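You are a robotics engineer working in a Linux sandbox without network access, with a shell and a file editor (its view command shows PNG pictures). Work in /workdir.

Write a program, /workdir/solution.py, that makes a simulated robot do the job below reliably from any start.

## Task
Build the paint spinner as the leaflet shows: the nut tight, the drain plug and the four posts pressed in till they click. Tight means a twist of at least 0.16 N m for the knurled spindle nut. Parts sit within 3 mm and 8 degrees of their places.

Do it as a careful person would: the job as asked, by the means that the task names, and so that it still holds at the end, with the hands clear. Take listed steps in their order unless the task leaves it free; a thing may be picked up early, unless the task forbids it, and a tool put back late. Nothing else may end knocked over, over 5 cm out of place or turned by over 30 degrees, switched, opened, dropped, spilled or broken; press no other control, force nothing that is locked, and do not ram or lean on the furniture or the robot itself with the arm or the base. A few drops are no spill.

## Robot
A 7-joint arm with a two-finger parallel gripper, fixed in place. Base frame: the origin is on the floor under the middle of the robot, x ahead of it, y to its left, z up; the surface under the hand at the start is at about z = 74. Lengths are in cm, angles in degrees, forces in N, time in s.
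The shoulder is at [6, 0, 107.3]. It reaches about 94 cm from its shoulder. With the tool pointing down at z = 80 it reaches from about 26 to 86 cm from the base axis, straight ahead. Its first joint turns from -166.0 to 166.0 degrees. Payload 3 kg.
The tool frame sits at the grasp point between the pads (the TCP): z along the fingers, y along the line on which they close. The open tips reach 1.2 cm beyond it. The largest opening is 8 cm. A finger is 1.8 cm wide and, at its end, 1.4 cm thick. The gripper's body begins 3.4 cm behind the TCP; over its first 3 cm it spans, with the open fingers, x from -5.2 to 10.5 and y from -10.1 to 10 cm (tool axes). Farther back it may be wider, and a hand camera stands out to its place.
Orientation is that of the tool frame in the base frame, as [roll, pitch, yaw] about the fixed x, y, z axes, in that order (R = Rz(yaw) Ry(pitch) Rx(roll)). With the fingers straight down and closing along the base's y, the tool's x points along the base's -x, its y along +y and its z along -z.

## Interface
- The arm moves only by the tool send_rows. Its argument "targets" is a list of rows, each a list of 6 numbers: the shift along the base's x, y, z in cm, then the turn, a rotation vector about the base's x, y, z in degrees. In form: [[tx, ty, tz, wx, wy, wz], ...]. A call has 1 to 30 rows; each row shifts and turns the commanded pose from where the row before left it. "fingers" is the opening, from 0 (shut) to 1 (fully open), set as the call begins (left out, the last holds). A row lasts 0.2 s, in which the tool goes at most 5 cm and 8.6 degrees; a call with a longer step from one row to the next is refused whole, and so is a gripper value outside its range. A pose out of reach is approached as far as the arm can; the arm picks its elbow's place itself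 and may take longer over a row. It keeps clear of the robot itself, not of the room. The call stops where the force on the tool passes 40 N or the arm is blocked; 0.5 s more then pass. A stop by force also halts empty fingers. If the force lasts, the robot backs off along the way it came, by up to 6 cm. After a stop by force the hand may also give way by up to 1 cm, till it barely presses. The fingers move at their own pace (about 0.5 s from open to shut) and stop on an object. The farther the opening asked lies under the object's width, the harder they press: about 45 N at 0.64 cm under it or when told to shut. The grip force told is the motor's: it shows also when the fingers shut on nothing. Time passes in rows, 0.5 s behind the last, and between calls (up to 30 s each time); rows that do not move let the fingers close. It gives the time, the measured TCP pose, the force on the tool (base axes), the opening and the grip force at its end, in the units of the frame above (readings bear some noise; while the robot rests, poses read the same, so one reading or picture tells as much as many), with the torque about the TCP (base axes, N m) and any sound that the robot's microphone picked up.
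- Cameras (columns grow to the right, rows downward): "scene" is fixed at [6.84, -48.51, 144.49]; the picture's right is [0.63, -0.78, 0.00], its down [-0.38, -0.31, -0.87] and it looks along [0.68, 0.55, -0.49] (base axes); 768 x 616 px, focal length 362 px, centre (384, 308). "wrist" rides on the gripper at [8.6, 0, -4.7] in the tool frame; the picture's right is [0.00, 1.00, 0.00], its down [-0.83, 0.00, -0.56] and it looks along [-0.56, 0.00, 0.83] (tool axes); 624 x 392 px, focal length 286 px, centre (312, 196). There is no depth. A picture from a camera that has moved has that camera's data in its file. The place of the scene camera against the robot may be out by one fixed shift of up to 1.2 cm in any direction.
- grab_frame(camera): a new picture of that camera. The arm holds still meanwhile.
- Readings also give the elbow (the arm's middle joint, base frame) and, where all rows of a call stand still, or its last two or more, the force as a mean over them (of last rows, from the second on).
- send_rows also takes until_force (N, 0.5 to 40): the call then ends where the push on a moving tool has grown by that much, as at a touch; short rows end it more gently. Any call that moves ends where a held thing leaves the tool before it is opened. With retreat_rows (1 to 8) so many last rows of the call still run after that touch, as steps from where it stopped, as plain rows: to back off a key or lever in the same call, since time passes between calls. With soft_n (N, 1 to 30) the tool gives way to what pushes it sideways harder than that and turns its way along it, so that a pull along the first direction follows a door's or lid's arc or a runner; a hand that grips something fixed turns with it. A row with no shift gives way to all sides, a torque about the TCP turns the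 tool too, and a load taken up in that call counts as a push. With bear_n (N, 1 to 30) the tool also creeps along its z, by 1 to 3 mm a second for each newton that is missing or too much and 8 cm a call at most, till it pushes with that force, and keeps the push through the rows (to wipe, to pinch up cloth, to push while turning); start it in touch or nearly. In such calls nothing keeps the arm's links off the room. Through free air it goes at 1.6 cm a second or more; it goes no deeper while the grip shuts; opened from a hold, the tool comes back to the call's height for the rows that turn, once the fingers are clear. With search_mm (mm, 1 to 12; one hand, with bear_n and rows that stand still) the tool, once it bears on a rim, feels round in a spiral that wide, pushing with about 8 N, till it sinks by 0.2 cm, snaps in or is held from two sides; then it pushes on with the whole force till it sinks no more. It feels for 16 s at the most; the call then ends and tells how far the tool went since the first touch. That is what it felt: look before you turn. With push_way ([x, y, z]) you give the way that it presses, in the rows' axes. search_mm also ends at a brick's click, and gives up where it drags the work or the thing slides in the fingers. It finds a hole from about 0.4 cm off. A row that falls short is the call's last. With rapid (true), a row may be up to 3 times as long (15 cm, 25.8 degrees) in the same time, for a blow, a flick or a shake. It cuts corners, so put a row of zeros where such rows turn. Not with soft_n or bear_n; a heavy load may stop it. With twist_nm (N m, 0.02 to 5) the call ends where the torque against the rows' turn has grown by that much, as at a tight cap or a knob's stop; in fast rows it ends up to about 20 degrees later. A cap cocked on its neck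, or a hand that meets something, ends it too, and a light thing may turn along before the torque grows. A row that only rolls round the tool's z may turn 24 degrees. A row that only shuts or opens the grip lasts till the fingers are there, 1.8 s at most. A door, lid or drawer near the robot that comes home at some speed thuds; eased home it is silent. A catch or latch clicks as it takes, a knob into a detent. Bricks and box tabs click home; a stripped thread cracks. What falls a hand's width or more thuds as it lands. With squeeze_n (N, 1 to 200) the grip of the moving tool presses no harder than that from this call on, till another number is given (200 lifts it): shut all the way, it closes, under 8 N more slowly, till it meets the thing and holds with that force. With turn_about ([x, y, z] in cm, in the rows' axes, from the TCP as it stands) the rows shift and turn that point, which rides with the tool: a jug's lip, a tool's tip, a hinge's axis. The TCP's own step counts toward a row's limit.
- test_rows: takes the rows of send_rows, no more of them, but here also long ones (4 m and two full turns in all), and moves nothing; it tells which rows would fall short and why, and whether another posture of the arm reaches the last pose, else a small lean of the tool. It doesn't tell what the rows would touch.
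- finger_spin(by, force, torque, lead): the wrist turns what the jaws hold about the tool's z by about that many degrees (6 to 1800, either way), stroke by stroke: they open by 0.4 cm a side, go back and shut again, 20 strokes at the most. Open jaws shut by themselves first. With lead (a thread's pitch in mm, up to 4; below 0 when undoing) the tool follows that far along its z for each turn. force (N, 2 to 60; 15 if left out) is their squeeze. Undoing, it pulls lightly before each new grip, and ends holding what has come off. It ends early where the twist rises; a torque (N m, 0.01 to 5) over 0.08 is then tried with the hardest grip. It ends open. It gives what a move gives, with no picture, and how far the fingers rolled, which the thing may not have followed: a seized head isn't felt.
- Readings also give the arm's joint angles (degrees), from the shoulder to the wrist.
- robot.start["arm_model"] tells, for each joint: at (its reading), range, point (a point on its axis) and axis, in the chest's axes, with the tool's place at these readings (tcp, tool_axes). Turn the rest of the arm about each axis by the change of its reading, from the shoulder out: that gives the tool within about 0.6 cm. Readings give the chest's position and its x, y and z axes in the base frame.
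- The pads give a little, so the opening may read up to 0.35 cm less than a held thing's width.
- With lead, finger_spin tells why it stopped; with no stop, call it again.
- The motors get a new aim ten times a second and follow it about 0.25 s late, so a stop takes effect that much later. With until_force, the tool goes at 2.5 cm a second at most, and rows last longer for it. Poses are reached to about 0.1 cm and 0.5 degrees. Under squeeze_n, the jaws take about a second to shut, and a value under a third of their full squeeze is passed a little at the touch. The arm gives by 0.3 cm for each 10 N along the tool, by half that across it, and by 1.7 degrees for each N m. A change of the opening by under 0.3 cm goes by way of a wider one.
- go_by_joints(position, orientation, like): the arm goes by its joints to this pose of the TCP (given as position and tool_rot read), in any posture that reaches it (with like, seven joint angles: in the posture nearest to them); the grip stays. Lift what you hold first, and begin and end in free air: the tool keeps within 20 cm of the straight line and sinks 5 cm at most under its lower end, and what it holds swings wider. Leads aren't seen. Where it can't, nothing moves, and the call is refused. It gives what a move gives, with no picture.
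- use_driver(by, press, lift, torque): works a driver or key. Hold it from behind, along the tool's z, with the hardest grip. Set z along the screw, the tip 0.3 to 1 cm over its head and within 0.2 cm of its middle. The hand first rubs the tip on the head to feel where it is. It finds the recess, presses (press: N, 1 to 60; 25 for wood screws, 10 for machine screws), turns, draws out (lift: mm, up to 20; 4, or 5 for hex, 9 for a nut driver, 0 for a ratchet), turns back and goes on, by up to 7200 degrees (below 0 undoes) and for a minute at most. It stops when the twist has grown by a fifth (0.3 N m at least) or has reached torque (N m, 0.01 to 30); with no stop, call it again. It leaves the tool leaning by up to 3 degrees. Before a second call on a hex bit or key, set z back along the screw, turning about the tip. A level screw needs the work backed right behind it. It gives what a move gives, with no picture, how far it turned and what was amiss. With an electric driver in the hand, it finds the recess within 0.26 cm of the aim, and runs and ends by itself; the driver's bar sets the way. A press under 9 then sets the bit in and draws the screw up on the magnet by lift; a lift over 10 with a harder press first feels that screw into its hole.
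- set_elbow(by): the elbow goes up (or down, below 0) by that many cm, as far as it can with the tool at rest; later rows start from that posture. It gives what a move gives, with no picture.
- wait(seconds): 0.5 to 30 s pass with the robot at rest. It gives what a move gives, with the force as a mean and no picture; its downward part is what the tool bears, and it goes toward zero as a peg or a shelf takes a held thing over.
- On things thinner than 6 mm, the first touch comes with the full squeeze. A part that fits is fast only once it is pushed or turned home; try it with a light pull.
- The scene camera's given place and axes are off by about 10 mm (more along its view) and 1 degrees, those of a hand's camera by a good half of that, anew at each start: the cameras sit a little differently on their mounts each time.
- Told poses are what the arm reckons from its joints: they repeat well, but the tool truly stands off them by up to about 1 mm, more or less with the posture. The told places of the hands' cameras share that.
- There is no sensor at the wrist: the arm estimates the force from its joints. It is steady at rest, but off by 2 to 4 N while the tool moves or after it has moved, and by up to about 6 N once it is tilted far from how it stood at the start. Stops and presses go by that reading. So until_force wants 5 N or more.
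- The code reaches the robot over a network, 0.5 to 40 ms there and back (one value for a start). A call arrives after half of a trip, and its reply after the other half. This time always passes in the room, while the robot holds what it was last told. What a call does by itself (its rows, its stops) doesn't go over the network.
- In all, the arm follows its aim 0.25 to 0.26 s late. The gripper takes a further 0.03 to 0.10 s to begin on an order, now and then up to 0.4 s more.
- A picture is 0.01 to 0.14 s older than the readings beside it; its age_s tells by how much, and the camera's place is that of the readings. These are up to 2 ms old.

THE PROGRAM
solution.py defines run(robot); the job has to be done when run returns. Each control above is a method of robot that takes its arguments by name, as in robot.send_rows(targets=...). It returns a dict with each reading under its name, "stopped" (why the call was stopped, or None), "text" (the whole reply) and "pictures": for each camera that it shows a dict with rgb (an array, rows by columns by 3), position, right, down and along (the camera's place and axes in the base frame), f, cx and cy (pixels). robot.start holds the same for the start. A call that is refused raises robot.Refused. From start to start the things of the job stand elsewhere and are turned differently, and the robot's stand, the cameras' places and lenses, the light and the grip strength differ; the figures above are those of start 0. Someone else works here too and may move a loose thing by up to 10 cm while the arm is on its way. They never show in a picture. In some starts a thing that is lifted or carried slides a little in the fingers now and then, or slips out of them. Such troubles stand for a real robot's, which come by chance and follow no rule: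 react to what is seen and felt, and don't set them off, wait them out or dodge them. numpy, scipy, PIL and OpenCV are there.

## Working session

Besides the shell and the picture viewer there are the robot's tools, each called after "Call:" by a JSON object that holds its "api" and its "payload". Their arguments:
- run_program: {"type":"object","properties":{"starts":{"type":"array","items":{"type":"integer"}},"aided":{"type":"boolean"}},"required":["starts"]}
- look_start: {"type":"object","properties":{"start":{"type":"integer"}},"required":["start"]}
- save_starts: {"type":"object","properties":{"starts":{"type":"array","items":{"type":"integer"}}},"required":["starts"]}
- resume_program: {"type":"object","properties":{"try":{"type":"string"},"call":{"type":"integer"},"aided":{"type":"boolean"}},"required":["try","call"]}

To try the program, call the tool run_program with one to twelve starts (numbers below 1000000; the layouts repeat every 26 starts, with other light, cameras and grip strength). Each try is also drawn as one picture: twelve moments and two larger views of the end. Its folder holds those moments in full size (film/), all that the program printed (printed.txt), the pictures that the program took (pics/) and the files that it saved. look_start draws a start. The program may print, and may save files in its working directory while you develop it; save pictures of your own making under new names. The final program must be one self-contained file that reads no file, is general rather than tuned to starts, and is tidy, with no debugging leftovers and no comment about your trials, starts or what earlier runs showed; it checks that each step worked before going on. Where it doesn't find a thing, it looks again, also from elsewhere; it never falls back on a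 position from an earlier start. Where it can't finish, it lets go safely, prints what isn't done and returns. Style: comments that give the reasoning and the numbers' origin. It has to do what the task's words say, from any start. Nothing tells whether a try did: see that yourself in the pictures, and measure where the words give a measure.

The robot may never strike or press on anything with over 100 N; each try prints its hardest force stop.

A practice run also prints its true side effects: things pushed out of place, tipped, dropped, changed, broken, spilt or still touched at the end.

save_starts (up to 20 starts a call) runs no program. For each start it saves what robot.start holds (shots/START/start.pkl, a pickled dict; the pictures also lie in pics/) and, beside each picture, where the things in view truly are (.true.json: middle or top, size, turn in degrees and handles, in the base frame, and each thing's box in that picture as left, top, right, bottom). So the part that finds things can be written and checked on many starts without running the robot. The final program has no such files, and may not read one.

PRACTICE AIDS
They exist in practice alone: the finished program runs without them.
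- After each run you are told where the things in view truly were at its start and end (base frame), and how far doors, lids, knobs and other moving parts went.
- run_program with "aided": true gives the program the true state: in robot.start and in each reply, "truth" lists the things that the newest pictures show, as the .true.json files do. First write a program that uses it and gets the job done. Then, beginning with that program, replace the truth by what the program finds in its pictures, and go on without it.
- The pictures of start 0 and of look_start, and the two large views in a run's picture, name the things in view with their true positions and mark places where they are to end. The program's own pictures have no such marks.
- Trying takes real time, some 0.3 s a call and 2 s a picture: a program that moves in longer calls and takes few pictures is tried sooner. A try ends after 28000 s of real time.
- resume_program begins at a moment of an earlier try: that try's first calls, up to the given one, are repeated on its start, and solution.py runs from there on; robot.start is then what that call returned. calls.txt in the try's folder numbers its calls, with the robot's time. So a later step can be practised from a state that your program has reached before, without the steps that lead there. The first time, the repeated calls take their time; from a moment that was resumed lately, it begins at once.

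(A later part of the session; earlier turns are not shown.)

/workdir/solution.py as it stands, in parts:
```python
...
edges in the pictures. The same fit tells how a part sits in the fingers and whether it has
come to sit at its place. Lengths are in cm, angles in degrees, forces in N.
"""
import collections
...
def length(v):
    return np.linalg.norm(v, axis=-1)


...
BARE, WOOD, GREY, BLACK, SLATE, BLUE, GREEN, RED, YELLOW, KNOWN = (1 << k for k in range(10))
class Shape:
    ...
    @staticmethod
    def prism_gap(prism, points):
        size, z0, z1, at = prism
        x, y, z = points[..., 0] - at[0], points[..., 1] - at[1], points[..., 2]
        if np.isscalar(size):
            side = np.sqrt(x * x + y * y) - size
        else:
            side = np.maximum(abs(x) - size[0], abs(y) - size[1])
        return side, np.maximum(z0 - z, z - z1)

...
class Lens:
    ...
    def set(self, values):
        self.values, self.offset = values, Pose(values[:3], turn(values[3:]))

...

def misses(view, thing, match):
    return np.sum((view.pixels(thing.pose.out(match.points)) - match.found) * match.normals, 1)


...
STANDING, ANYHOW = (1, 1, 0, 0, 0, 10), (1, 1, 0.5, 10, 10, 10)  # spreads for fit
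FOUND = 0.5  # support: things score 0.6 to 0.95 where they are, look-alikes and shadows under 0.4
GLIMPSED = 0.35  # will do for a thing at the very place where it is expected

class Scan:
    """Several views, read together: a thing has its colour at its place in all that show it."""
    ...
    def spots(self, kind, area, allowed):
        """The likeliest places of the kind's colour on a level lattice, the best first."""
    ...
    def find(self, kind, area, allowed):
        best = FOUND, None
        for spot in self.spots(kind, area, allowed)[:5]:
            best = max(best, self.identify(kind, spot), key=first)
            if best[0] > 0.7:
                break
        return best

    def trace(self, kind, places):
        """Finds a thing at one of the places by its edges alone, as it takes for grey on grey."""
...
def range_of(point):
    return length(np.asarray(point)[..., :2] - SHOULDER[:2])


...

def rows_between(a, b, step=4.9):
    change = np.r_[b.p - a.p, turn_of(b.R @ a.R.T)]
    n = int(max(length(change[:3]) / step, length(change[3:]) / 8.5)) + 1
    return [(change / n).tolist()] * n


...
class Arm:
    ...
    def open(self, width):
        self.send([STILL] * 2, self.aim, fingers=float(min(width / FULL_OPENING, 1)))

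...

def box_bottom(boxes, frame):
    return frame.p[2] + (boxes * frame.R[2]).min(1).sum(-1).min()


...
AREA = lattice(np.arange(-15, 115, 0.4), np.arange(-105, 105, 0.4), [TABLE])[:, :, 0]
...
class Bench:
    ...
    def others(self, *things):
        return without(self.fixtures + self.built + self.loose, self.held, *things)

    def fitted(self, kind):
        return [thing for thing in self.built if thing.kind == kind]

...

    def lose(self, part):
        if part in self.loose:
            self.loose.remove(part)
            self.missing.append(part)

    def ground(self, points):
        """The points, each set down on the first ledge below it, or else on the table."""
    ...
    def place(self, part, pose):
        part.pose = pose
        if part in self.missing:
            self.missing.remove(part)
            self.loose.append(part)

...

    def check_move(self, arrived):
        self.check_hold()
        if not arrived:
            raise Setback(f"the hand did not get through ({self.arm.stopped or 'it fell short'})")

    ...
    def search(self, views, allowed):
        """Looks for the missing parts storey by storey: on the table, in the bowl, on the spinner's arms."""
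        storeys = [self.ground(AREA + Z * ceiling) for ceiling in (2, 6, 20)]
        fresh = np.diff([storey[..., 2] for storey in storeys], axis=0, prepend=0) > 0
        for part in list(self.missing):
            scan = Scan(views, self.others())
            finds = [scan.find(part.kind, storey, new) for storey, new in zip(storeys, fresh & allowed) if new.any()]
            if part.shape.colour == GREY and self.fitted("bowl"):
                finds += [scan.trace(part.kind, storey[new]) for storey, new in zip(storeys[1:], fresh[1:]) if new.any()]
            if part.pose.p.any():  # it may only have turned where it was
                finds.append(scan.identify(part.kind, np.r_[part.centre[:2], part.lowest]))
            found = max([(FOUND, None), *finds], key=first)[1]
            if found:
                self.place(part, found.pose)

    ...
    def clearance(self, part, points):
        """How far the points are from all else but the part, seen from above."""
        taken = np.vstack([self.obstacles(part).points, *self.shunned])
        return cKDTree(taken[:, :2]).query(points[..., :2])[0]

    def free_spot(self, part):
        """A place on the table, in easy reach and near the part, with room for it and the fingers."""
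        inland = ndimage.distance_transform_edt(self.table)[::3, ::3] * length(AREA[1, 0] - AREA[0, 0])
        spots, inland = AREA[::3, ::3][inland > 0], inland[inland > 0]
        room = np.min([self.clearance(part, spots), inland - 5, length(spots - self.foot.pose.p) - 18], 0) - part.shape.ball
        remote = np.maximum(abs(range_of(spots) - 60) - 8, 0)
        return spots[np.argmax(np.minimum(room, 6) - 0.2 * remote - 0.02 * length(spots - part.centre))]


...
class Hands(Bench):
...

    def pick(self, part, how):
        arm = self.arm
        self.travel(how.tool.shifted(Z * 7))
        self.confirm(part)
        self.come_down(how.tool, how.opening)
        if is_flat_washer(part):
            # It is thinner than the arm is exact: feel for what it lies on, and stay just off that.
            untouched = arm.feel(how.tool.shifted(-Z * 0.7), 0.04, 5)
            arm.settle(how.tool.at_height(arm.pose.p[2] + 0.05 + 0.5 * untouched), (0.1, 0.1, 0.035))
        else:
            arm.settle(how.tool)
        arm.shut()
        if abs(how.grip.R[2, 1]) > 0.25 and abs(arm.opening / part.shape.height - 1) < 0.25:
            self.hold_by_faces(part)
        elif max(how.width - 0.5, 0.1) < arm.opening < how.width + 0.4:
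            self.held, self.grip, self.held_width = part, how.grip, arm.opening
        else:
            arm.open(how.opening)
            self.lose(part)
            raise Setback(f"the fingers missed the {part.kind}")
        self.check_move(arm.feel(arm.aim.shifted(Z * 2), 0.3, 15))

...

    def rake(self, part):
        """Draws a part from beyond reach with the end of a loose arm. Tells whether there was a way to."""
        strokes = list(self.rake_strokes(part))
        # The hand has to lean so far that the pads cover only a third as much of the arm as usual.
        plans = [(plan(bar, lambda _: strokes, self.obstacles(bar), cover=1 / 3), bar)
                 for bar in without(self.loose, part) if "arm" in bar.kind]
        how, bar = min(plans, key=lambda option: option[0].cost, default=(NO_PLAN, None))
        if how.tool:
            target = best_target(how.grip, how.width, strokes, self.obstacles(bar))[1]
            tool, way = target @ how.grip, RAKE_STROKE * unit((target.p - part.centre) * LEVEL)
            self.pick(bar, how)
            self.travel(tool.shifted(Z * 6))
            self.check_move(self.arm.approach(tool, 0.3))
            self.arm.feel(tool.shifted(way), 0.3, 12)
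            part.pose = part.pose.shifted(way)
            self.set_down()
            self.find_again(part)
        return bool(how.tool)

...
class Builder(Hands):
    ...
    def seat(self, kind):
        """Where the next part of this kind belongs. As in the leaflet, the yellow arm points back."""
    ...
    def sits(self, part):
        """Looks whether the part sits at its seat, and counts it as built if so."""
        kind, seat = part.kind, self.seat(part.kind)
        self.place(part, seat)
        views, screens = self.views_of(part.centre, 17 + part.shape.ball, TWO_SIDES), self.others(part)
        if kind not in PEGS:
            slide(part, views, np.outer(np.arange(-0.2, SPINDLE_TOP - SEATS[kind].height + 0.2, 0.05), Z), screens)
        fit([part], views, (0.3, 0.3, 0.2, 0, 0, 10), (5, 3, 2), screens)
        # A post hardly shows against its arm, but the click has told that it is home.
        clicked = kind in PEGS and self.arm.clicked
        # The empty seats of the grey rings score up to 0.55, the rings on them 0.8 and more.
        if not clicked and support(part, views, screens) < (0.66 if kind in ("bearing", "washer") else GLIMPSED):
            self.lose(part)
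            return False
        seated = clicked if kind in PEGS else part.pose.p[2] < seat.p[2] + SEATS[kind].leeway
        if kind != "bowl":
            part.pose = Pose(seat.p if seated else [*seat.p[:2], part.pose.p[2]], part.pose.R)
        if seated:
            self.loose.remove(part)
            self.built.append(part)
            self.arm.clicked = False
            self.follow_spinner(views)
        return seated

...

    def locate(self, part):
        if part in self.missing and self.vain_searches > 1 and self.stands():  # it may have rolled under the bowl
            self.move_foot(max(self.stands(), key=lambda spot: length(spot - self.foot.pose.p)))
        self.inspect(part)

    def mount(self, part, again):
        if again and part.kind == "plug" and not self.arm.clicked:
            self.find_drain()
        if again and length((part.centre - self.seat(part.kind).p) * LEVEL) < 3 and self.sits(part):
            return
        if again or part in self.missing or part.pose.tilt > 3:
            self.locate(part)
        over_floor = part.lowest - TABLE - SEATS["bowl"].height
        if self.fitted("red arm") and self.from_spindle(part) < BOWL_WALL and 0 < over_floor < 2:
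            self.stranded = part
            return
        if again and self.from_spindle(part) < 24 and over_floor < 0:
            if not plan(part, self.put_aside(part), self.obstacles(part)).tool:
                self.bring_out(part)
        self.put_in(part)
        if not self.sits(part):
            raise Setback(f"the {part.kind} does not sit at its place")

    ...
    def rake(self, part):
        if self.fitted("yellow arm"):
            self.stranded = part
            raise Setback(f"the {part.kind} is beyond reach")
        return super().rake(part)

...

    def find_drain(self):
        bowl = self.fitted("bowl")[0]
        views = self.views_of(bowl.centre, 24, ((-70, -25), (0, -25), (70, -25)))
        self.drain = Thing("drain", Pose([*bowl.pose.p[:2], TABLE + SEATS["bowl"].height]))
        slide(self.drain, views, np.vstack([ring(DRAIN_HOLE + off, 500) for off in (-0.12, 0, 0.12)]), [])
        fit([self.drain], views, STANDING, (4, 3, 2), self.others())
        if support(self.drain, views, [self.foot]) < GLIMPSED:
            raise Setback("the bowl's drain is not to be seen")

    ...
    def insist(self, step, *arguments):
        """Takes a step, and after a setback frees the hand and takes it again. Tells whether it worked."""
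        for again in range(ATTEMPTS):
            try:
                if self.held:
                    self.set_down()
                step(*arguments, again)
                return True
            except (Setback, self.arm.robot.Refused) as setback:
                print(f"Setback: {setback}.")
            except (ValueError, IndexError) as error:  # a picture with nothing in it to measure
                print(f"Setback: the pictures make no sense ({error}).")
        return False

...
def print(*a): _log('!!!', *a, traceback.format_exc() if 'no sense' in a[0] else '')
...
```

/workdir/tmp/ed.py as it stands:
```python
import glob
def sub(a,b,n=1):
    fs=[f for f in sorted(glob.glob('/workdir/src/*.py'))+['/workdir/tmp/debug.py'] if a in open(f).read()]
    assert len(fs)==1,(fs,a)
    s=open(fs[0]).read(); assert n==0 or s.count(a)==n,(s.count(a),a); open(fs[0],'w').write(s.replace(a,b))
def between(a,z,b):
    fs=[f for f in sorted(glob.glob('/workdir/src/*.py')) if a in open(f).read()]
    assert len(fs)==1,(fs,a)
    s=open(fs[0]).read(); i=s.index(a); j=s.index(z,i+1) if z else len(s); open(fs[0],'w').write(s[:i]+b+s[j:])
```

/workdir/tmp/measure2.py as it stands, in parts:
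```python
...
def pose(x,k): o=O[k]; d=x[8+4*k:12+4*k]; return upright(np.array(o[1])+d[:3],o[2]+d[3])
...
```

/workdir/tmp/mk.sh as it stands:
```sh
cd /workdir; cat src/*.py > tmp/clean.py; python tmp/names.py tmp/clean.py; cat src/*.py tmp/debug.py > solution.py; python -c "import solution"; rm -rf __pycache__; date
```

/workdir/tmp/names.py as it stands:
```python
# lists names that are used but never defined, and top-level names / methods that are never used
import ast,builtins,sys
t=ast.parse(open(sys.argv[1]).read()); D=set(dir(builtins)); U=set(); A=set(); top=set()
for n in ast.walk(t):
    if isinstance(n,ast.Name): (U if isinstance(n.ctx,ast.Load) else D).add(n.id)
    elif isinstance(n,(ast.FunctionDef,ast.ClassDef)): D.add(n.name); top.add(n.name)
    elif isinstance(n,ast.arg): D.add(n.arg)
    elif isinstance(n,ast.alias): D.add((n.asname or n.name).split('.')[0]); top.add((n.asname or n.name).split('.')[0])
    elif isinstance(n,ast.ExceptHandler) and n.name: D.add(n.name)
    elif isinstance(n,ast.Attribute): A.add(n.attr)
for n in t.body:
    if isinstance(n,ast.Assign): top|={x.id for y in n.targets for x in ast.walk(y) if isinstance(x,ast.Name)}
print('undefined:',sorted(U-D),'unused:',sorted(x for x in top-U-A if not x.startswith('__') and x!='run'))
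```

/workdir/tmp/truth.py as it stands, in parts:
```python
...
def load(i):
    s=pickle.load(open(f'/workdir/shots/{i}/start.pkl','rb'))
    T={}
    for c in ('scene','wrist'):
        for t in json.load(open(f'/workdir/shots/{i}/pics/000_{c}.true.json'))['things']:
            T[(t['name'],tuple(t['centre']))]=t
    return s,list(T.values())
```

```bash
cd /workdir && cat > tmp/e1.py <<'EOF'
exec(open('/workdir/tmp/ed.py').read())
sub('''come to sit at its place. Lengths are in cm, angles in degrees, forces in N.
"""''','''come to sit at its place. Grips are chosen by trying a model of the hand among the things found.

From the bottom up: Shape and Thing describe the parts; View, fit and Scan read the pictures; Arm
and plan move the hand; Bench knows the table, Hands handles parts, and Builder takes the steps.

Lengths are in cm, angles in degrees, forces in N.
"""''')
between('''        storeys = [self.ground(AREA''','''            if part.pose.p.any():  # it may only''','''        storeys = [self.ground(AREA + Z * ceiling) for ceiling in (2, 6, 20)]
        fresh = np.diff([storey[..., 2] for storey in storeys], axis=0, prepend=0) > 0
        for part in list(self.missing):
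            scan = Scan(views, self.others())
            finds = [scan.find(part.kind, storey, new) for storey, new in zip(storeys, fresh & allowed) if new.any()]
            if part.shape.colour == GREY and self.fitted("bowl"):
                finds += [scan.trace(part.kind, storeys[k][fresh[k]]) for k in (1, 2) if fresh[k].any()]
''')
between('''        room = np.min([self.clearance(part, spots)''','''\n\n''','''        # It keeps 5 cm from the table's edge, and 6 from the rim of the bowl on the foot.
        room = np.min([self.clearance(part, spots), inland - 5, length(spots - self.foot.pose.p) - 18], 0)
        remote = np.maximum(abs(range_of(spots) - 60) - 8, 0)
        merit = np.minimum(room - part.shape.ball, 6) - 0.2 * remote - 0.02 * length(spots - part.centre)
        return spots[merit.argmax()]''')
sub('except (ValueError, IndexError) as error:','except (ValueError, IndexError, cv2.error) as error:')
sub('''    def pick(self, part, how):
''','''    def pick(self, part, how):
        """Takes the part as planned, and lifts it if the fingers' opening shows that they have it."""
''')
sub('''    def locate(self, part):
''','''    def locate(self, part):
        """Measures a loose part anew, or looks for it."""
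''')
sub('''    def mount(self, part, again):
''','''    def mount(self, part, again):
        """Brings the part to its seat. After a setback it may lie anywhere, or be there already."""
''')
sub('''    def rake(self, part):
        if self.fitted''','''    def rake(self, part):
        """With both arms on the spinner there is no rake, and the part is stranded."""
        if self.fitted''')
sub('''    def find_drain(self):
''','''    def find_drain(self):
        """Looks for the drain all round the bowl's floor."""
''')
sub('''    def check_move(self, arrived):
''','''    def check_move(self, arrived):
        """A move has worked if the hand has arrived and still has its load."""
''')
sub('''    def lose(self, part):
''','''    def lose(self, part):
        """Counts the part as missing. It keeps its pose, where the search for it will begin."""
''')
sub('''def misses(view, thing, match):
''','''def misses(view, thing, match):
    """By how many pixels the thing's edge points lie off the edges found for them."""
''')
sub('''def box_bottom(boxes, frame):
''','''def box_bottom(boxes, frame):
    """The height of the boxes' lowest corner."""
''')
sub('''def rows_between(a, b, step=4.9):
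''','''def rows_between(a, b, step=4.9):
    """Equal rows from one pose to another, just within a row's limits of 5 cm and 8.6 degrees."""
''')
sub('''    def prism_gap(prism, points):
''','''    def prism_gap(prism, points):
        """How far the points lie beyond the prism's wall, and beyond its ends."""
''')
sub('''FOUND = 0.5  # support: things score 0.6 to 0.95 where they are, look-alikes and shadows under 0.4
''','''FOUND = 0.5  # support: a thing shows most of its edges, a look-alike or a shadow under half of them
''')
sub('''        # The empty seats of the grey rings score up to 0.55, the rings on them 0.8 and more.
''','''        # The empty seat of a grey ring is grey and round itself, so it takes two thirds of the edges.
''')
EOF
python tmp/e1.py; sh tmp/mk.sh; awk 'length>120{print FILENAME":"FNR": "length}' src/*.py
python - <<'EOF'
import pickle,glob,json,numpy as np
ch=set();zs=set()
for d in glob.glob('/workdir/shots/*'):
    try: s=pickle.load(open(d+'/start.pkl','rb'))
    except Exception as e: continue
    ch.add(tuple(np.round(s['chest position'],0)))
    for f in glob.glob(d+'/pics/*scene*.true.json'):
        for t in json.load(open(f)) if isinstance(json.load(open(f)),list) else json.load(open(f)).get('things',[]):
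            if t.get('name')=='cast spinner foot': zs.add(t['centre'][2])
print(ch,zs,len(glob.glob('/workdir/shots/*')))
EOF
cat src/*.py > solution.py; tail -c 300 solution.py; df -h /workdir | tail -1
```

```text
undefined: [] unused: []
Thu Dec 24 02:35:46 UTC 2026
{(np.float64(-0.0), np.float64(0.0), np.float64(107.0))} {81.4} 146
len(self.built[1:]):]]
        return parts + ["nut not tight"] * (not self.nut_is_tight)


def run(robot):
    builder = Builder(robot)
    builder.build()
    builder.withdraw()
    undone = builder.undone()
    print(f"Not done: {', '.join(undone)}." if undone else "The paint spinner is built.")
/dev/vda        252G  7.3G   74G   9% /
```

Call:
{"api": "run_program", "payload": {"starts": [157,158,159,160,161,162,163,164,165,166,167,168]}}

```text
start 157: the program ran to its end; ended at 1016 s after 546 calls; force stops 0; side effects: none; picture: runs/059_start157/film.png
truly, at the start (base frame, cm): splash bowl middle [11.8, 80.3, 76.5], turned -48.0 degrees; spacer sleeve middle [70.0, 36.5, 74.7], turned 96.0 degrees; ball bearing middle [51.8, 51.0, 74.5], turned -146.0 degrees; paint shield middle [66.0, 15.2, 74.6], turned -123.0 degrees; spinner hub middle [47.8, 29.3, 75.6], turned 146.0 degrees; wide washer middle [66.3, 25.9, 74.1], turned -49.0 degrees; red spinner arm middle [58.4, 43.2, 75.8], turned 46.0 degrees; yellow spinner arm middle [65.6, 43.0, 75.8], turned 44.0 degrees; drain plug middle [35.7, 34.2, 75.3], turned 90.0 degrees; red canvas post middle [23.2, 65.7, 76.0], turned -134.0 degrees; red canvas post middle [57.1, 47.3, 74.7], turned -123.0 degrees; yellow canvas post middle [29.9, 63.9, 75.6], turned -99.0 degrees; yellow canvas post middle [85.6, 34.4, 75.6], turned 23.0 degrees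; knurled spindle nut middle [56.0, 14.6, 74.7], turned 121.0 degrees
truly, at the end (base frame, cm): splash bowl middle [43.1, 61.4, 78.5], turned -45.0 degrees; spacer sleeve middle [43.1, 61.5, 80.9], turned 156.0 degrees; paint shield middle [43.1, 61.5, 83.3], turned -63.0 degrees; spinner hub middle [43.1, 61.5, 85.6], turned 135.0 degrees; wide washer middle [43.2, 61.5, 87.3], turned 16.0 degrees; red spinner arm middle [43.1, 61.5, 86.0], turned 135.0 degrees; yellow spinner arm middle [43.1, 61.6, 86.8], turned 45.0 degrees; drain plug middle [36.5, 54.8, 77.3], turned 140.0 degrees; red canvas post middle [48.7, 55.9, 87.7], turned -84.0 degrees; red canvas post middle [37.4, 67.2, 87.7], turned -91.0 degrees; yellow canvas post middle [48.7, 67.3, 88.1], turned -99.0 degrees; yellow canvas post middle [37.5, 55.9, 88.1], turned 43.0 degrees; knurled spindle nut middle [43.1, 61.5, 88.2], turned -179.0 degrees; cast spinner foot middle [43.1, 61.5, 81.4], turned -45.0 degrees
The paint spinner is built.

start 158: the program ran to its end; ended at 1186 s after 631 calls; force stops 0; side effects: none; picture: runs/059_start158/film.png
truly, at the start (base frame, cm): splash bowl middle [70.4, 52.8, 76.5], turned 58.0 degrees; spacer sleeve middle [39.2, -5.4, 74.7], turned 20.0 degrees; ball bearing middle [52.1, -28.8, 74.5], turned 89.0 degrees; paint shield middle [85.4, -20.0, 74.6], turned 43.0 degrees; spinner hub middle [70.5, -38.8, 75.6], turned -89.0 degrees; wide washer middle [76.4, -22.3, 74.1], turned -98.0 degrees; red spinner arm middle [71.3, -6.0, 75.8], turned -3.0 degrees; yellow spinner arm middle [68.6, -13.4, 75.5], turned 6.0 degrees; drain plug middle [59.7, -1.0, 75.3], turned -28.0 degrees; red canvas post middle [54.9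, 15.0, 76.0], turned 138.0 degrees; red canvas post middle [43.0, 0.1, 76.0], turned 61.0 degrees; yellow canvas post middle [41.5, 9.0, 75.6], turned -77.0 degrees; yellow canvas post middle [54.8, 1.6, 74.7], turned -86.0 degrees; knurled spindle nut middle [62.4, -22.4, 74.7], turned -84.0 degrees; cast spinner foot middle [69.0, 18.0, 81.4], turned -90.0 degrees
truly, at the end (base frame, cm): splash bowl middle [69.0, 18.0, 78.5], turned -92.0 degrees; spacer sleeve middle [69.0, 18.0, 80.9], turned -74.0 degrees; paint shield middle [69.0, 18.0, 83.3], turned -77.0 degrees; spinner hub middle [69.0, 18.0, 85.6], turned -90.0 degrees; wide washer middle [69.0, 18.0, 87.3], turned -85.0 degrees; red spinner arm middle [69.0, 18.1, 86.0], turned 91.0 degrees; yellow spinner arm middle [69.0, 18.0, 86.8], turned 1.0 degrees; drain plug middle [59.6, 18.4, 77.3], turned 61.0 degrees; red canvas post middle [68.9, 26.1, 87.7], turned 150.0 degrees; red canvas post middle [69.1, 10.1, 87.7], turned -69.0 degrees; yellow canvas post middle [61.0, 17.8, 88.1], turned -107.0 degrees; yellow canvas post middle [77.0, 18.2, 88.1], turned -44.0 degrees; knurled spindle nut middle [69.0, 18.0, 88.2], turned -60.0 degrees; cast spinner foot middle [69.0, 18.0, 81.4], turned -90.0 degrees
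Setback: the yellow post slipped out of the fingers.
The paint spinner is built.

start 159: the program ran to its end; ended at 1167 s after 639 calls; force stops 0; side effects: none; picture: runs/059_start159/film.png
truly, at the start (base frame, cm): splash bowl middle [61.9, 51.6, 76.5], turned -82.0 degrees; spacer sleeve middle [39.0, -4.5, 74.7], turned 175.0 degrees; ball bearing middle [44.3, -20.6, 74.5], turned -81.0 degrees; paint shield middle [76.9, -31.5, 74.6], turned 166.0 degrees; spinner hub middle [44.8, -1.8, 75.6], turned 96.0 degrees; wide washer middle [79.3, -23.3, 74.1], turned -107.0 degrees; red spinner arm middle [71.2, -4.5, 75.8], turned 9.0 degrees; yellow spinner arm middle [74.1, -11.7, 75.8], turned 5.0 degrees; drain plug middle [85.8, -0.7, 75.3], turned -111.0 degrees; red canvas post middle [73.4, -22.2, 76.0], turned 102.0 degrees; red canvas post middle [82.3, 9.4, 76.0], turned 6.0 degrees; yellow canvas post middle [53.3, 30.1, 75.6], turned -81.0 degrees; yellow canvas post middle [93.3, -15.0, 75.6], turned -96.0 degrees; knurled spindle nut middle [63.4, -17.7, 74.7], turned -9.0 degrees; cast spinner foot middle [69.0, 18.0, 81.4], turned -90.0 degrees
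truly, at the end (base frame, cm): splash bowl middle [69.0, 17.9, 78.5], turned -92.0 degrees; spacer sleeve middle [69.0, 18.0, 80.9], turned -47.0 degrees; paint shield middle [69.0, 18.0, 83.3], turned -174.0 degrees; spinner hub middle [69.0, 18.0, 85.6], turned 94.0 degrees; wide washer middle [69.0, 18.0, 87.3], turned -82.0 degrees; red spinner arm middle [69.1, 18.0, 86.0], turned 94.0 degrees; yellow spinner arm middle [69.0, 18.0, 86.8], turned 5.0 degrees; drain plug middle [59.6, 18.2, 77.3], turned 79.0 degrees; red canvas post middle [69.7, 10.1, 87.7], turned 114.0 degrees; red canvas post middle [68.5, 26.0, 87.7], turned -111.0 degrees; yellow canvas post middle [77.0, 18.7, 88.1], turned -68.0 degrees; yellow canvas post middle [61.1, 17.3, 88.1], turned 103.0 degrees; knurled spindle nut middle [69.0, 18.0, 88.2], turned 11.0 degrees; cast spinner foot middle [69.0, 18.0, 81.4], turned -90.0 degrees
Setback: the yellow arm slipped out of the fingers.
Setback: the yellow arm slipped out of the fingers.
The paint spinner is built.

start 160: the program ran to its end; ended at 1116 s after 581 calls; force stops 0; side effects: none; picture: runs/059_start160/film.png
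truly, at the start (base frame, cm): splash bowl middle [69.3, 46.0, 76.5], turned -10.0 degrees; spacer sleeve middle [49.0, 13.2, 74.7], turned -162.0 degrees; ball bearing middle [78.2, -25.7, 74.5], turned -106.0 degrees; paint shield middle [91.7, -12.5, 74.6], turned -85.0 degrees; spinner hub middle [52.4, -6.5, 75.6], turned 40.0 degrees; wide washer middle [60.7, -28.4, 74.1], turned -119.0 degrees; red spinner arm middle [70.5, -4.5, 75.8], turned 6.0 degrees; yellow spinner arm middle [71.0, -13.8, 75.2], turned 0.0 degrees; drain plug middle [80.1, -20.9, 75.3], turned -67.0 degrees; red canvas post middle [42.3, -12.2, 76.0], turned 173.0 degrees; red canvas post middle [82.5, 20.2, 76.0], turned -73.0 degrees; yellow canvas post middle [65.7, 5.0, 75.6], turned -6.0 degrees; yellow canvas post middle [85.4, 7.7, 75.6], turned -177.0 degrees; knurled spindle nut middle [60.4, 4.3, 74.7], turned -99.0 degrees
truly, at the end (base frame, cm): splash bowl middle [69.0, 18.1, 78.5], turned -89.0 degrees; spacer sleeve middle [69.0, 18.0, 80.9], turned -143.0 degrees; paint shield middle [69.0, 18.0, 83.3], turned 126.0 degrees; spinner hub middle [69.0, 18.0, 85.6], turned 0.0 degrees; wide washer middle [69.0, 18.0, 87.3], turned -75.0 degrees; red spinner arm middle [69.0, 18.0, 86.0], turned 90.0 degrees; yellow spinner arm middle [69.0, 18.0, 86.8], turned 0.0 degrees; drain plug middle [59.6, 17.8, 77.3], turned -67.0 degrees; red canvas post middle [69.0, 10.0, 87.7], turned -157.0 degrees; red canvas post middle [69.0, 26.0, 87.7], turned -12.0 degrees; yellow canvas post middle [77.0, 18.0, 88.1], turned -76.0 degrees; yellow canvas post middle [61.0, 18.1, 88.1], turned 82.0 degrees; knurled spindle nut middle [69.0, 18.0, 88.2], turned 10.0 degrees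; cast spinner foot middle [69.0, 18.0, 81.4], turned -90.0 degrees
Setback: the yellow arm has moved.
The paint spinner is built.

start 161: the program ran to its end; ended at 2251 s after 1264 calls; force stops 0; side effects: spin arm yellow is still touched; picture: runs/059_start161/film.png
truly, at the start (base frame, cm): splash bowl middle [73.8, -0.6, 76.5], turned 130.0 degrees; spacer sleeve middle [31.3, -60.0, 74.7], turned 42.0 degrees; ball bearing middle [33.6, -47.5, 74.5], turned -47.0 degrees; paint shield middle [32.8, -78.1, 74.6], turned 26.0 degrees; spinner hub middle [53.2, -19.4, 75.6], turned 105.0 degrees; wide washer middle [28.6, -64.0, 74.7], turned -128.0 degrees; red spinner arm middle [45.5, -51.0, 75.8], turned -46.0 degrees; yellow spinner arm middle [39.8, -59.4, 75.1], turned -45.0 degrees; red canvas post middle [41.7, -28.6, 76.0], turned 107.0 degrees; red canvas post middle [76.4, -38.0, 76.0], turned -69.0 degrees; yellow canvas post middle [51.9, -63.3, 75.6], turned 79.0 degrees; yellow canvas post middle [47.7, -72.0, 75.6], turned -4.0 degrees; knurled spindle nut middle [64.4, -51.6, 74.7], turned 6.0 degrees
truly, at the end (base frame, cm): splash bowl middle [61.3, -36.0, 78.5], turned -106.0 degrees; spacer sleeve middle [61.4, -36.1, 80.9], turned 23.0 degrees; paint shield middle [61.3, -36.1, 83.3], turned 82.0 degrees; spinner hub middle [61.3, -36.1, 85.6], turned 147.0 degrees; red spinner arm middle [61.3, -36.1, 86.0], turned 57.0 degrees; yellow spinner arm middle [46.6, -20.1, 101.6], turned -31.0 degrees; drain plug middle [52.2, -33.4, 77.3], turned -86.0 degrees; red canvas post middle [41.7, -28.6, 76.0], turned 107.0 degrees; yellow canvas post middle [51.9, -63.3, 75.6], turned 79.0 degrees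; yellow canvas post middle [47.7, -72.0, 75.6], turned -4.0 degrees; cast spinner foot middle [61.3, -36.0, 81.4], turned -108.0 degrees
Setback: the yellow arm slipped out of the fingers.
Setback: the yellow arm has moved.
Setback: the yellow arm is not to be seen.
Setback: the yellow arm is not to be seen.
Setback: the yellow arm is not to be seen.
Setback: the yellow arm is not to be seen.
Setback: the yellow arm is not to be seen.
Setback: the yellow arm is not to be seen.
Not done: yellow arm not in place, washer not in place, nut not in place, red post not in place, red post not in place, yellow post not in place, yellow post not in place, nut not tight.

start 162: the program ran to its end; ended at 1109 s after 612 calls; force stops 0; side effects: none; picture: runs/059_start162/film.png
truly, at the start (base frame, cm): splash bowl middle [67.7, 61.6, 76.5], turned 49.0 degrees; spacer sleeve middle [56.6, -4.2, 74.7], turned -163.0 degrees; ball bearing middle [53.6, 9.3, 74.5], turned 26.0 degrees; paint shield middle [87.9, -18.3, 74.6], turned -91.0 degrees; spinner hub middle [64.4, -31.1, 75.6], turned 82.0 degrees; wide washer middle [58.0, -18.9, 74.1], turned -79.0 degrees; red spinner arm middle [69.3, -0.4, 75.8], turned -3.0 degrees; yellow spinner arm middle [70.4, -10.6, 74.4], turned 10.0 degrees; drain plug middle [83.8, 1.5, 75.3], turned -5.0 degrees; red canvas post middle [85.9, 5.3, 76.0], turned 25.0 degrees; red canvas post middle [82.8, 9.5, 76.0], turned 171.0 degrees; yellow canvas post middle [49.1, -4.0, 75.6], turned -56.0 degrees; yellow canvas post middle [80.7, 24.1, 75.6], turned -130.0 degrees; knurled spindle nut middle [44.3, -12.6, 74.7], turned 45.0 degrees; cast spinner foot middle [69.0, 23.0, 81.4], turned -90.0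 degrees
truly, at the end (base frame, cm): splash bowl middle [68.9, 22.9, 78.5], turned -91.0 degrees; spacer sleeve middle [69.0, 22.9, 80.9], turned -142.0 degrees; paint shield middle [69.0, 23.0, 83.3], turned -54.0 degrees; spinner hub middle [69.0, 23.0, 85.6], turned 90.0 degrees; wide washer middle [69.0, 23.0, 87.3], turned -56.0 degrees; red spinner arm middle [69.0, 23.0, 86.0], turned -90.0 degrees; yellow spinner arm middle [69.1, 23.0, 86.8], turned 0.0 degrees; drain plug middle [59.5, 23.0, 77.3], turned -115.0 degrees; red canvas post middle [69.0, 15.0, 87.7], turned 35.0 degrees; red canvas post middle [69.0, 31.0, 87.7], turned 101.0 degrees; yellow canvas post middle [61.1, 22.9, 88.1], turned -37.0 degrees; yellow canvas post middle [77.1, 23.1, 88.1], turned -99.0 degrees; knurled spindle nut middle [69.0, 23.0, 88.2], turned 86.0 degrees; cast spinner foot middle [69.0, 23.0, 81.4], turned -90.0 degrees
Setback: the fingers missed the washer.
The paint spinner is built.

start 163: the program ran to its end; ended at 1306 s after 730 calls; force stops 0; side effects: none; picture: runs/059_start163/film.png
truly, at the start (base frame, cm): splash bowl middle [62.0, 58.0, 76.5], turned 50.0 degrees; spacer sleeve middle [48.9, -5.5, 74.7], turned -33.0 degrees; ball bearing middle [50.3, 7.4, 74.5], turned 142.0 degrees; paint shield middle [57.1, -25.2, 74.6], turned 161.0 degrees; spinner hub middle [61.6, 15.9, 75.6], turned 113.0 degrees; wide washer middle [69.6, -13.7, 75.0], turned -69.0 degrees; red spinner arm middle [70.1, 5.3, 75.8], turned 1.0 degrees; yellow spinner arm middle [69.5, -0.8, 75.8], turned 0.0 degrees; drain plug middle [52.0, 21.9, 75.3], turned -11.0 degrees; red canvas post middle [76.9, -12.5, 76.0], turned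 14.0 degrees; red canvas post middle [91.4, -6.2, 76.0], turned 150.0 degrees; yellow canvas post middle [47.2, 27.2, 75.6], turned -52.0 degrees; yellow canvas post middle [82.0, 15.9, 75.6], turned -122.0 degrees; knurled spindle nut middle [68.2, -7.6, 74.7], turned 151.0 degrees
truly, at the end (base frame, cm): splash bowl middle [68.9, 27.7, 78.5], turned -92.0 degrees; spacer sleeve middle [69.0, 27.8, 80.9], turned -3.0 degrees; paint shield middle [69.0, 27.8, 83.3], turned -179.0 degrees; spinner hub middle [69.0, 27.8, 85.6], turned -90.0 degrees; wide washer middle [69.0, 27.8, 87.3], turned -69.0 degrees; red spinner arm middle [69.0, 27.9, 86.0], turned -89.0 degrees; yellow spinner arm middle [69.1, 27.9, 86.8], turned 1.0 degrees; drain plug middle [59.5, 28.0, 77.3], turned 159.0 degrees; red canvas post middle [69.2, 19.9, 87.7], turned 33.0 degrees; red canvas post middle [68.8, 35.9, 87.7], turned 161.0 degrees; yellow canvas post middle [61.1, 27.8, 88.1], turned -22.0 degrees; yellow canvas post middle [77.1, 28.0, 88.1], turned 127.0 degrees; knurled spindle nut middle [69.0, 27.8, 88.2], turned 171.0 degrees; cast spinner foot middle [69.0, 27.8, 81.4], turned -82.0 degrees
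Setback: the yellow arm slipped out of the fingers.
Setback: the washer has moved.
The paint spinner is built.

start 164: the program ran to its end; ended at 1274 s after 699 calls; force stops 0; side effects: none; picture: runs/059_start164/film.png
truly, at the start (base frame, cm): splash bowl middle [60.5, 63.2, 76.5], turned -93.0 degrees; spacer sleeve middle [44.2, 7.4, 74.7], turned -144.0 degrees; ball bearing middle [59.8, 1.0, 74.5], turned 40.0 degrees; paint shield middle [92.4, 12.7, 74.6], turned 164.0 degrees; spinner hub middle [58.4, -15.9, 75.6], turned -22.0 degrees; wide washer middle [78.8, -0.3, 74.1], turned -75.0 degrees; red spinner arm middle [68.0, 14.6, 75.8], turned 5.0 degrees; yellow spinner arm middle [67.2, 9.0, 75.8], turned 1.0 degrees; drain plug middle [80.4, 14.9, 75.3], turned 94.0 degrees; red canvas post middle [58.3, 33.1, 76.0], turned -59.0 degrees; red canvas post middle [52.1, 39.5, 76.0], turned -168.0 degrees; yellow canvas post middle [45.3, 14.3, 75.6], turned -155.0 degrees; yellow canvas post middle [46.8, 38.5, 75.6], turned 150.0 degrees; knurled spindle nut middle [71.6, 1.9, 74.7], turned 37.0 degrees; cast spinner foot middle [69.0, 38.0, 81.4], turned -90.0 degrees
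truly, at the end (base frame, cm): splash bowl middle [68.9, 37.6, 78.5], turned -87.0 degrees; spacer sleeve middle [68.9, 37.7, 80.9], turned -94.0 degrees; paint shield middle [68.9, 37.8, 83.3], turned -162.0 degrees; spinner hub middle [68.9, 37.8, 85.6], turned -87.0 degrees; wide washer middle [68.9, 37.7, 87.3], turned -45.0 degrees; red spinner arm middle [68.9, 37.8, 86.0], turned -87.0 degrees; yellow spinner arm middle [69.0, 37.8, 86.8], turned 3.0 degrees; drain plug middle [59.6, 37.2, 77.3], turned 97.0 degrees; red canvas post middle [69.3, 29.8, 87.7], turned 31.0 degrees; red canvas post middle [68.5, 45.8, 87.7], turned -131.0 degrees; yellow canvas post middle [61.0, 37.4, 88.1], turned -145.0 degrees; yellow canvas post middle [77.0, 38.1, 88.1], turned 180.0 degrees; knurled spindle nut middle [68.9, 37.7, 88.2], turned 69.0 degrees; cast spinner foot middle [68.9, 37.7, 81.4], turned -87.0 degrees
Setback: the fingers missed the sleeve.
Setback: the red arm slipped out of the fingers.
The paint spinner is built.

start 165: the program ran to its end; ended at 1044 s after 545 calls; force stops 0; side effects: none; picture: runs/059_start165/film.png
truly, at the start (base frame, cm): splash bowl middle [20.5, 76.8, 76.5], turned -111.0 degrees; spacer sleeve middle [80.9, 26.3, 74.7], turned 83.0 degrees; ball bearing middle [67.5, 24.0, 74.5], turned -5.0 degrees; paint shield middle [51.5, 24.9, 74.6], turned 84.0 degrees; spinner hub middle [31.1, 35.2, 75.6], turned -59.0 degrees; wide washer middle [63.2, 27.6, 74.1], turned -45.0 degrees; red spinner arm middle [60.0, 46.1, 75.8], turned 52.0 degrees; yellow spinner arm middle [63.9, 41.5, 75.8], turned 45.0 degrees; drain plug middle [27.3, 51.4, 75.3], turned -12.0 degrees; red canvas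 post middle [41.0, 29.7, 76.0], turned 10.0 degrees; red canvas post middle [32.1, 54.1, 76.0], turned 92.0 degrees; yellow canvas post middle [78.7, 48.1, 75.6], turned 72.0 degrees; yellow canvas post middle [67.9, 61.8, 75.6], turned 175.0 degrees; knurled spindle nut middle [72.2, 37.3, 74.7], turned -14.0 degrees; cast spinner foot middle [43.1, 61.5, 81.4], turned -45.0 degrees
truly, at the end (base frame, cm): splash bowl middle [43.1, 61.4, 78.5], turned -45.0 degrees; spacer sleeve middle [43.1, 61.5, 80.9], turned -29.0 degrees; paint shield middle [43.1, 61.5, 83.3], turned 145.0 degrees; spinner hub middle [43.1, 61.5, 85.6], turned -44.0 degrees; wide washer middle [43.1, 61.5, 87.3], turned 16.0 degrees; red spinner arm middle [43.1, 61.6, 86.0], turned 136.0 degrees; yellow spinner arm middle [43.1, 61.6, 86.8], turned 46.0 degrees; drain plug middle [36.4, 54.7, 77.3], turned -152.0 degrees; red canvas post middle [48.8, 56.0, 87.7], turned 60.0 degrees; red canvas post middle [37.3, 67.1, 87.7], turned 123.0 degrees; yellow canvas post middle [37.5, 55.8, 88.1], turned -97.0 degrees; yellow canvas post middle [48.7, 67.3, 88.1], turned 75.0 degrees; knurled spindle nut middle [43.1, 61.5, 88.2], turned 46.0 degrees; cast spinner foot middle [43.1, 61.5, 81.4], turned -45.0 degrees
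The paint spinner is built.

start 166: the program ran to its end; ended at 1246 s after 678 calls; force stops 0; side effects: none; picture: runs/059_start166/film.png
truly, at the start (base frame, cm): splash bowl middle [56.9, 62.6, 76.5], turned -5.0 degrees; spacer sleeve middle [92.4, 1.2, 74.7], turned -152.0 degrees; ball bearing middle [60.2, -19.9, 74.5], turned 89.0 degrees; paint shield middle [84.8, -7.4, 74.6], turned -36.0 degrees; spinner hub middle [71.4, -2.2, 75.6], turned 57.0 degrees; wide washer middle [77.2, -4.5, 74.1], turned -96.0 degrees; red spinner arm middle [79.4, 10.3, 75.4], turned -3.0 degrees; yellow spinner arm middle [70.3, 4.3, 75.8], turned 5.0 degrees; drain plug middle [56.6, -14.2, 75.3], turned 52.0 degrees; red canvas post middle [80.8, 19.0, 76.0], turned 113.0 degrees; red canvas post middle [72.5, 45.6, 76.0], turned 142.0 degrees; yellow canvas post middle [58.0, 44.2, 75.6], turned -8.0 degrees; yellow canvas post middle [49.0, 0.8, 75.6], turned 18.0 degrees; knurled spindle nut middle [75.6, -9.6, 74.7], turned 24.0 degrees
truly, at the end (base frame, cm): splash bowl middle [69.0, 33.1, 78.5], turned -90.0 degrees; spacer sleeve middle [69.0, 33.0, 80.9], turned 102.0 degrees; paint shield middle [69.0, 33.0, 83.3], turned -145.0 degrees; spinner hub middle [69.0, 33.0, 85.6], turned -6.0 degrees; wide washer middle [69.0, 33.0, 87.3], turned -74.0 degrees; red spinner arm middle [69.0, 33.0, 86.0], turned 84.0 degrees; yellow spinner arm middle [69.1, 33.0, 86.8], turned -6.0 degrees; drain plug middle [59.6, 33.0, 77.3], turned -147.0 degrees; red canvas post middle [69.9, 41.0, 87.7], turned -7.0 degrees; red canvas post middle [68.2, 25.1, 87.7], turned -158.0 degrees; yellow canvas post middle [77.0, 32.2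, 88.1], turned -59.0 degrees; yellow canvas post middle [61.1, 33.9, 88.1], turned 47.0 degrees; knurled spindle nut middle [69.0, 33.0, 88.2], turned 43.0 degrees; cast spinner foot middle [69.0, 33.0, 81.4], turned -90.0 degrees
Setback: the fingers missed the plug.
The paint spinner is built.

start 167: the program ran to its end; ended at 995 s after 536 calls; force stops 0; side effects: none; picture: runs/059_start167/film.png
truly, at the start (base frame, cm): splash bowl middle [69.3, 51.8, 76.5], turned -99.0 degrees; spacer sleeve middle [47.8, -16.7, 74.7], turned 145.0 degrees; ball bearing middle [89.5, -14.1, 74.5], turned 124.0 degrees; paint shield middle [81.7, -11.7, 74.6], turned -156.0 degrees; spinner hub middle [75.0, -26.0, 75.6], turned -87.0 degrees; wide washer middle [73.9, -8.2, 74.1], turned -83.0 degrees; red spinner arm middle [76.2, 5.1, 75.8], turned 4.0 degrees; yellow spinner arm middle [74.5, -0.1, 75.8], turned -1.0 degrees; drain plug middle [50.7, 26.3, 75.3], turned 147.0 degrees; red canvas post middle [62.8, 35.6, 76.0], turned 0.0 degrees; red canvas post middle [61.2, 16.7, 76.0], turned -169.0 degrees; yellow canvas post middle [64.2, 8.4, 74.7], turned 0.0 degrees; yellow canvas post middle [62.2, -13.4, 75.6], turned 151.0 degrees; knurled spindle nut middle [55.2, -3.6, 74.7], turned 80.0 degrees
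truly, at the end (base frame, cm): splash bowl middle [74.1, 28.0, 78.5], turned -90.0 degrees; spacer sleeve middle [74.0, 28.0, 80.9], turned 165.0 degrees; paint shield middle [73.9, 28.0, 83.3], turned -137.0 degrees; spinner hub middle [74.0, 28.0, 85.6], turned -88.0 degrees; wide washer middle [74.0, 28.0, 87.3], turned -54.0 degrees; red spinner arm middle [74.0, 28.1, 86.0], turned 91.0 degrees; yellow spinner arm middle [74.0, 28.1, 86.8], turned 2.0 degrees; drain plug middle [64.7, 28.0, 77.3], turned 147.0 degrees; red canvas post middle [73.8, 36.1, 87.7], turned 59.0 degrees; red canvas post middle [74.2, 20.1, 87.7], turned -169.0 degrees; yellow canvas post middle [82.0, 28.4, 88.1], turned 159.0 degrees; yellow canvas post middle [66.0, 27.8, 88.1], turned 171.0 degrees; knurled spindle nut middle [74.0, 28.0, 88.2], turned 99.0 degrees; cast spinner foot middle [74.0, 28.0, 81.4], turned -90.0 degrees
The paint spinner is built.

start 168: the program ran to its end; ended at 1247 s after 691 calls; force stops 0; side effects: none; picture: runs/059_start168/film.png
truly, at the start (base frame, cm): splash bowl middle [60.7, 43.4, 76.5], turned 85.0 degrees; spacer sleeve middle [76.8, 1.6, 74.7], turned -22.0 degrees; ball bearing middle [50.0, -29.4, 74.5], turned -4.0 degrees; paint shield middle [75.3, -38.0, 74.6], turned -64.0 degrees; spinner hub middle [60.1, -25.1, 75.6], turned -117.0 degrees; wide washer middle [83.6, -30.8, 74.1], turned -54.0 degrees; red spinner arm middle [73.7, -9.8, 75.8], turned 7.0 degrees; yellow spinner arm middle [75.2, -17.2, 75.8], turned 5.0 degrees; drain plug middle [68.9, 1.8, 75.3], turned -145.0 degrees; red canvas post middle [81.7, -23.1, 76.0], turned 60.0 degrees; red canvas post middle [63.4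, 21.1, 76.0], turned -61.0 degrees; yellow canvas post middle [88.4, -18.6, 75.6], turned -6.0 degrees; yellow canvas post middle [52.2, -19.3, 75.6], turned 87.0 degrees; knurled spindle nut middle [92.0, -12.4, 74.7], turned -84.0 degrees
truly, at the end (base frame, cm): splash bowl middle [73.9, 13.0, 78.5], turned -90.0 degrees; spacer sleeve middle [74.0, 13.0, 80.9], turned -78.0 degrees; paint shield middle [74.0, 13.0, 83.3], turned -163.0 degrees; spinner hub middle [74.0, 13.0, 85.6], turned -180.0 degrees; wide washer middle [74.0, 13.0, 87.3], turned -35.0 degrees; red spinner arm middle [74.1, 13.0, 86.0], turned 90.0 degrees; yellow spinner arm middle [74.1, 13.0, 86.8], turned 0.0 degrees; drain plug middle [64.5, 13.0, 77.3], turned -165.0 degrees; red canvas post middle [74.1, 5.0, 87.7], turned -100.0 degrees; red canvas post middle [74.0, 21.0, 87.7], turned 0.0 degrees; yellow canvas post middle [82.1, 13.0, 88.1], turned 5.0 degrees; yellow canvas post middle [66.1, 13.0, 88.1], turned 97.0 degrees; knurled spindle nut middle [74.0, 13.0, 88.2], turned 151.0 degrees; cast spinner foot middle [74.0, 13.0, 81.4], turned -90.0 degrees
Setback: the bearing does not sit at its place.
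Setback: the red arm slipped out of the fingers.
Setback: the yellow post slipped out of the fingers.
The paint spinner is built.
```

View /workdir/runs/059_start161/film.png

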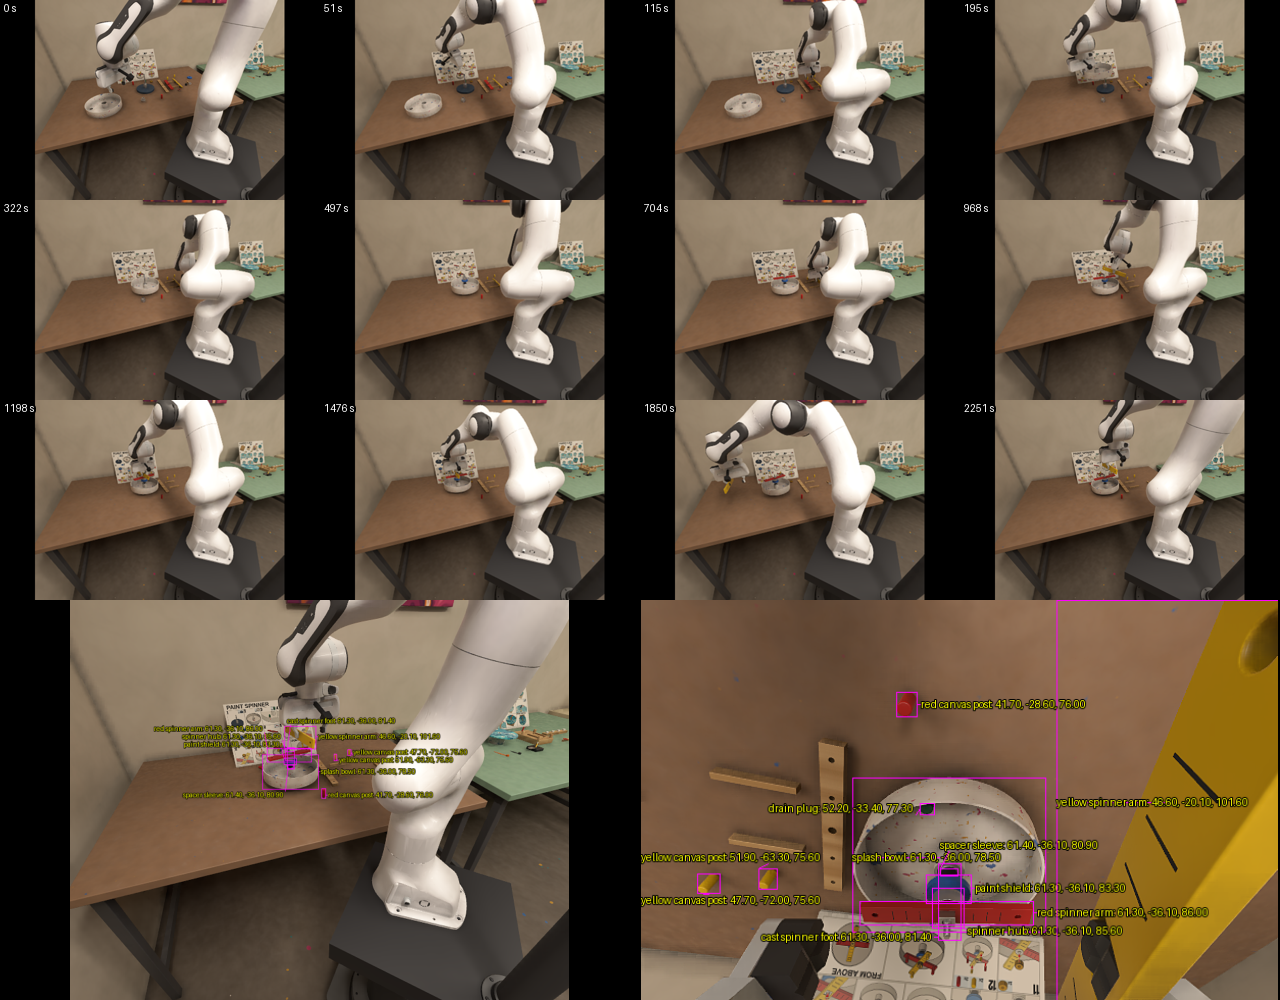

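```bash
cd /workdir; cp -r src tmp/src_059; ls runs/059_start161; ls runs/059_start161/pics | wc -l; head -5 runs/059_start161/calls.txt; sed -n 300,310p runs/059_start161/calls.txt; ls runs/059_start161/film
```

```text
calls.txt
film
film.png
pics
printed.txt
solution.py
752
1 0.8 s send_rows
2 3.3 s send_rows
3 4.5 s go_by_joints
4 6.2 s send_rows
5 6.2 s grab_frame
300 491.2 s send_rows
301 491.2 s grab_frame
302 494.7 s send_rows
303 496.6 s send_rows
304 497.7 s go_by_joints
305 498.4 s send_rows
306 498.4 s grab_frame
307 499.6 s send_rows
308 502.7 s send_rows
309 504.2 s send_rows
310 507.3 s send_rows
00_0s.png
01_51s.png
02_115s.png
03_195s.png
04_322s.png
05_497s.png
06_704s.png
07_968s.png
08_1198s.png
09_1476s.png
10_1850s.png
11_2251s.png
```

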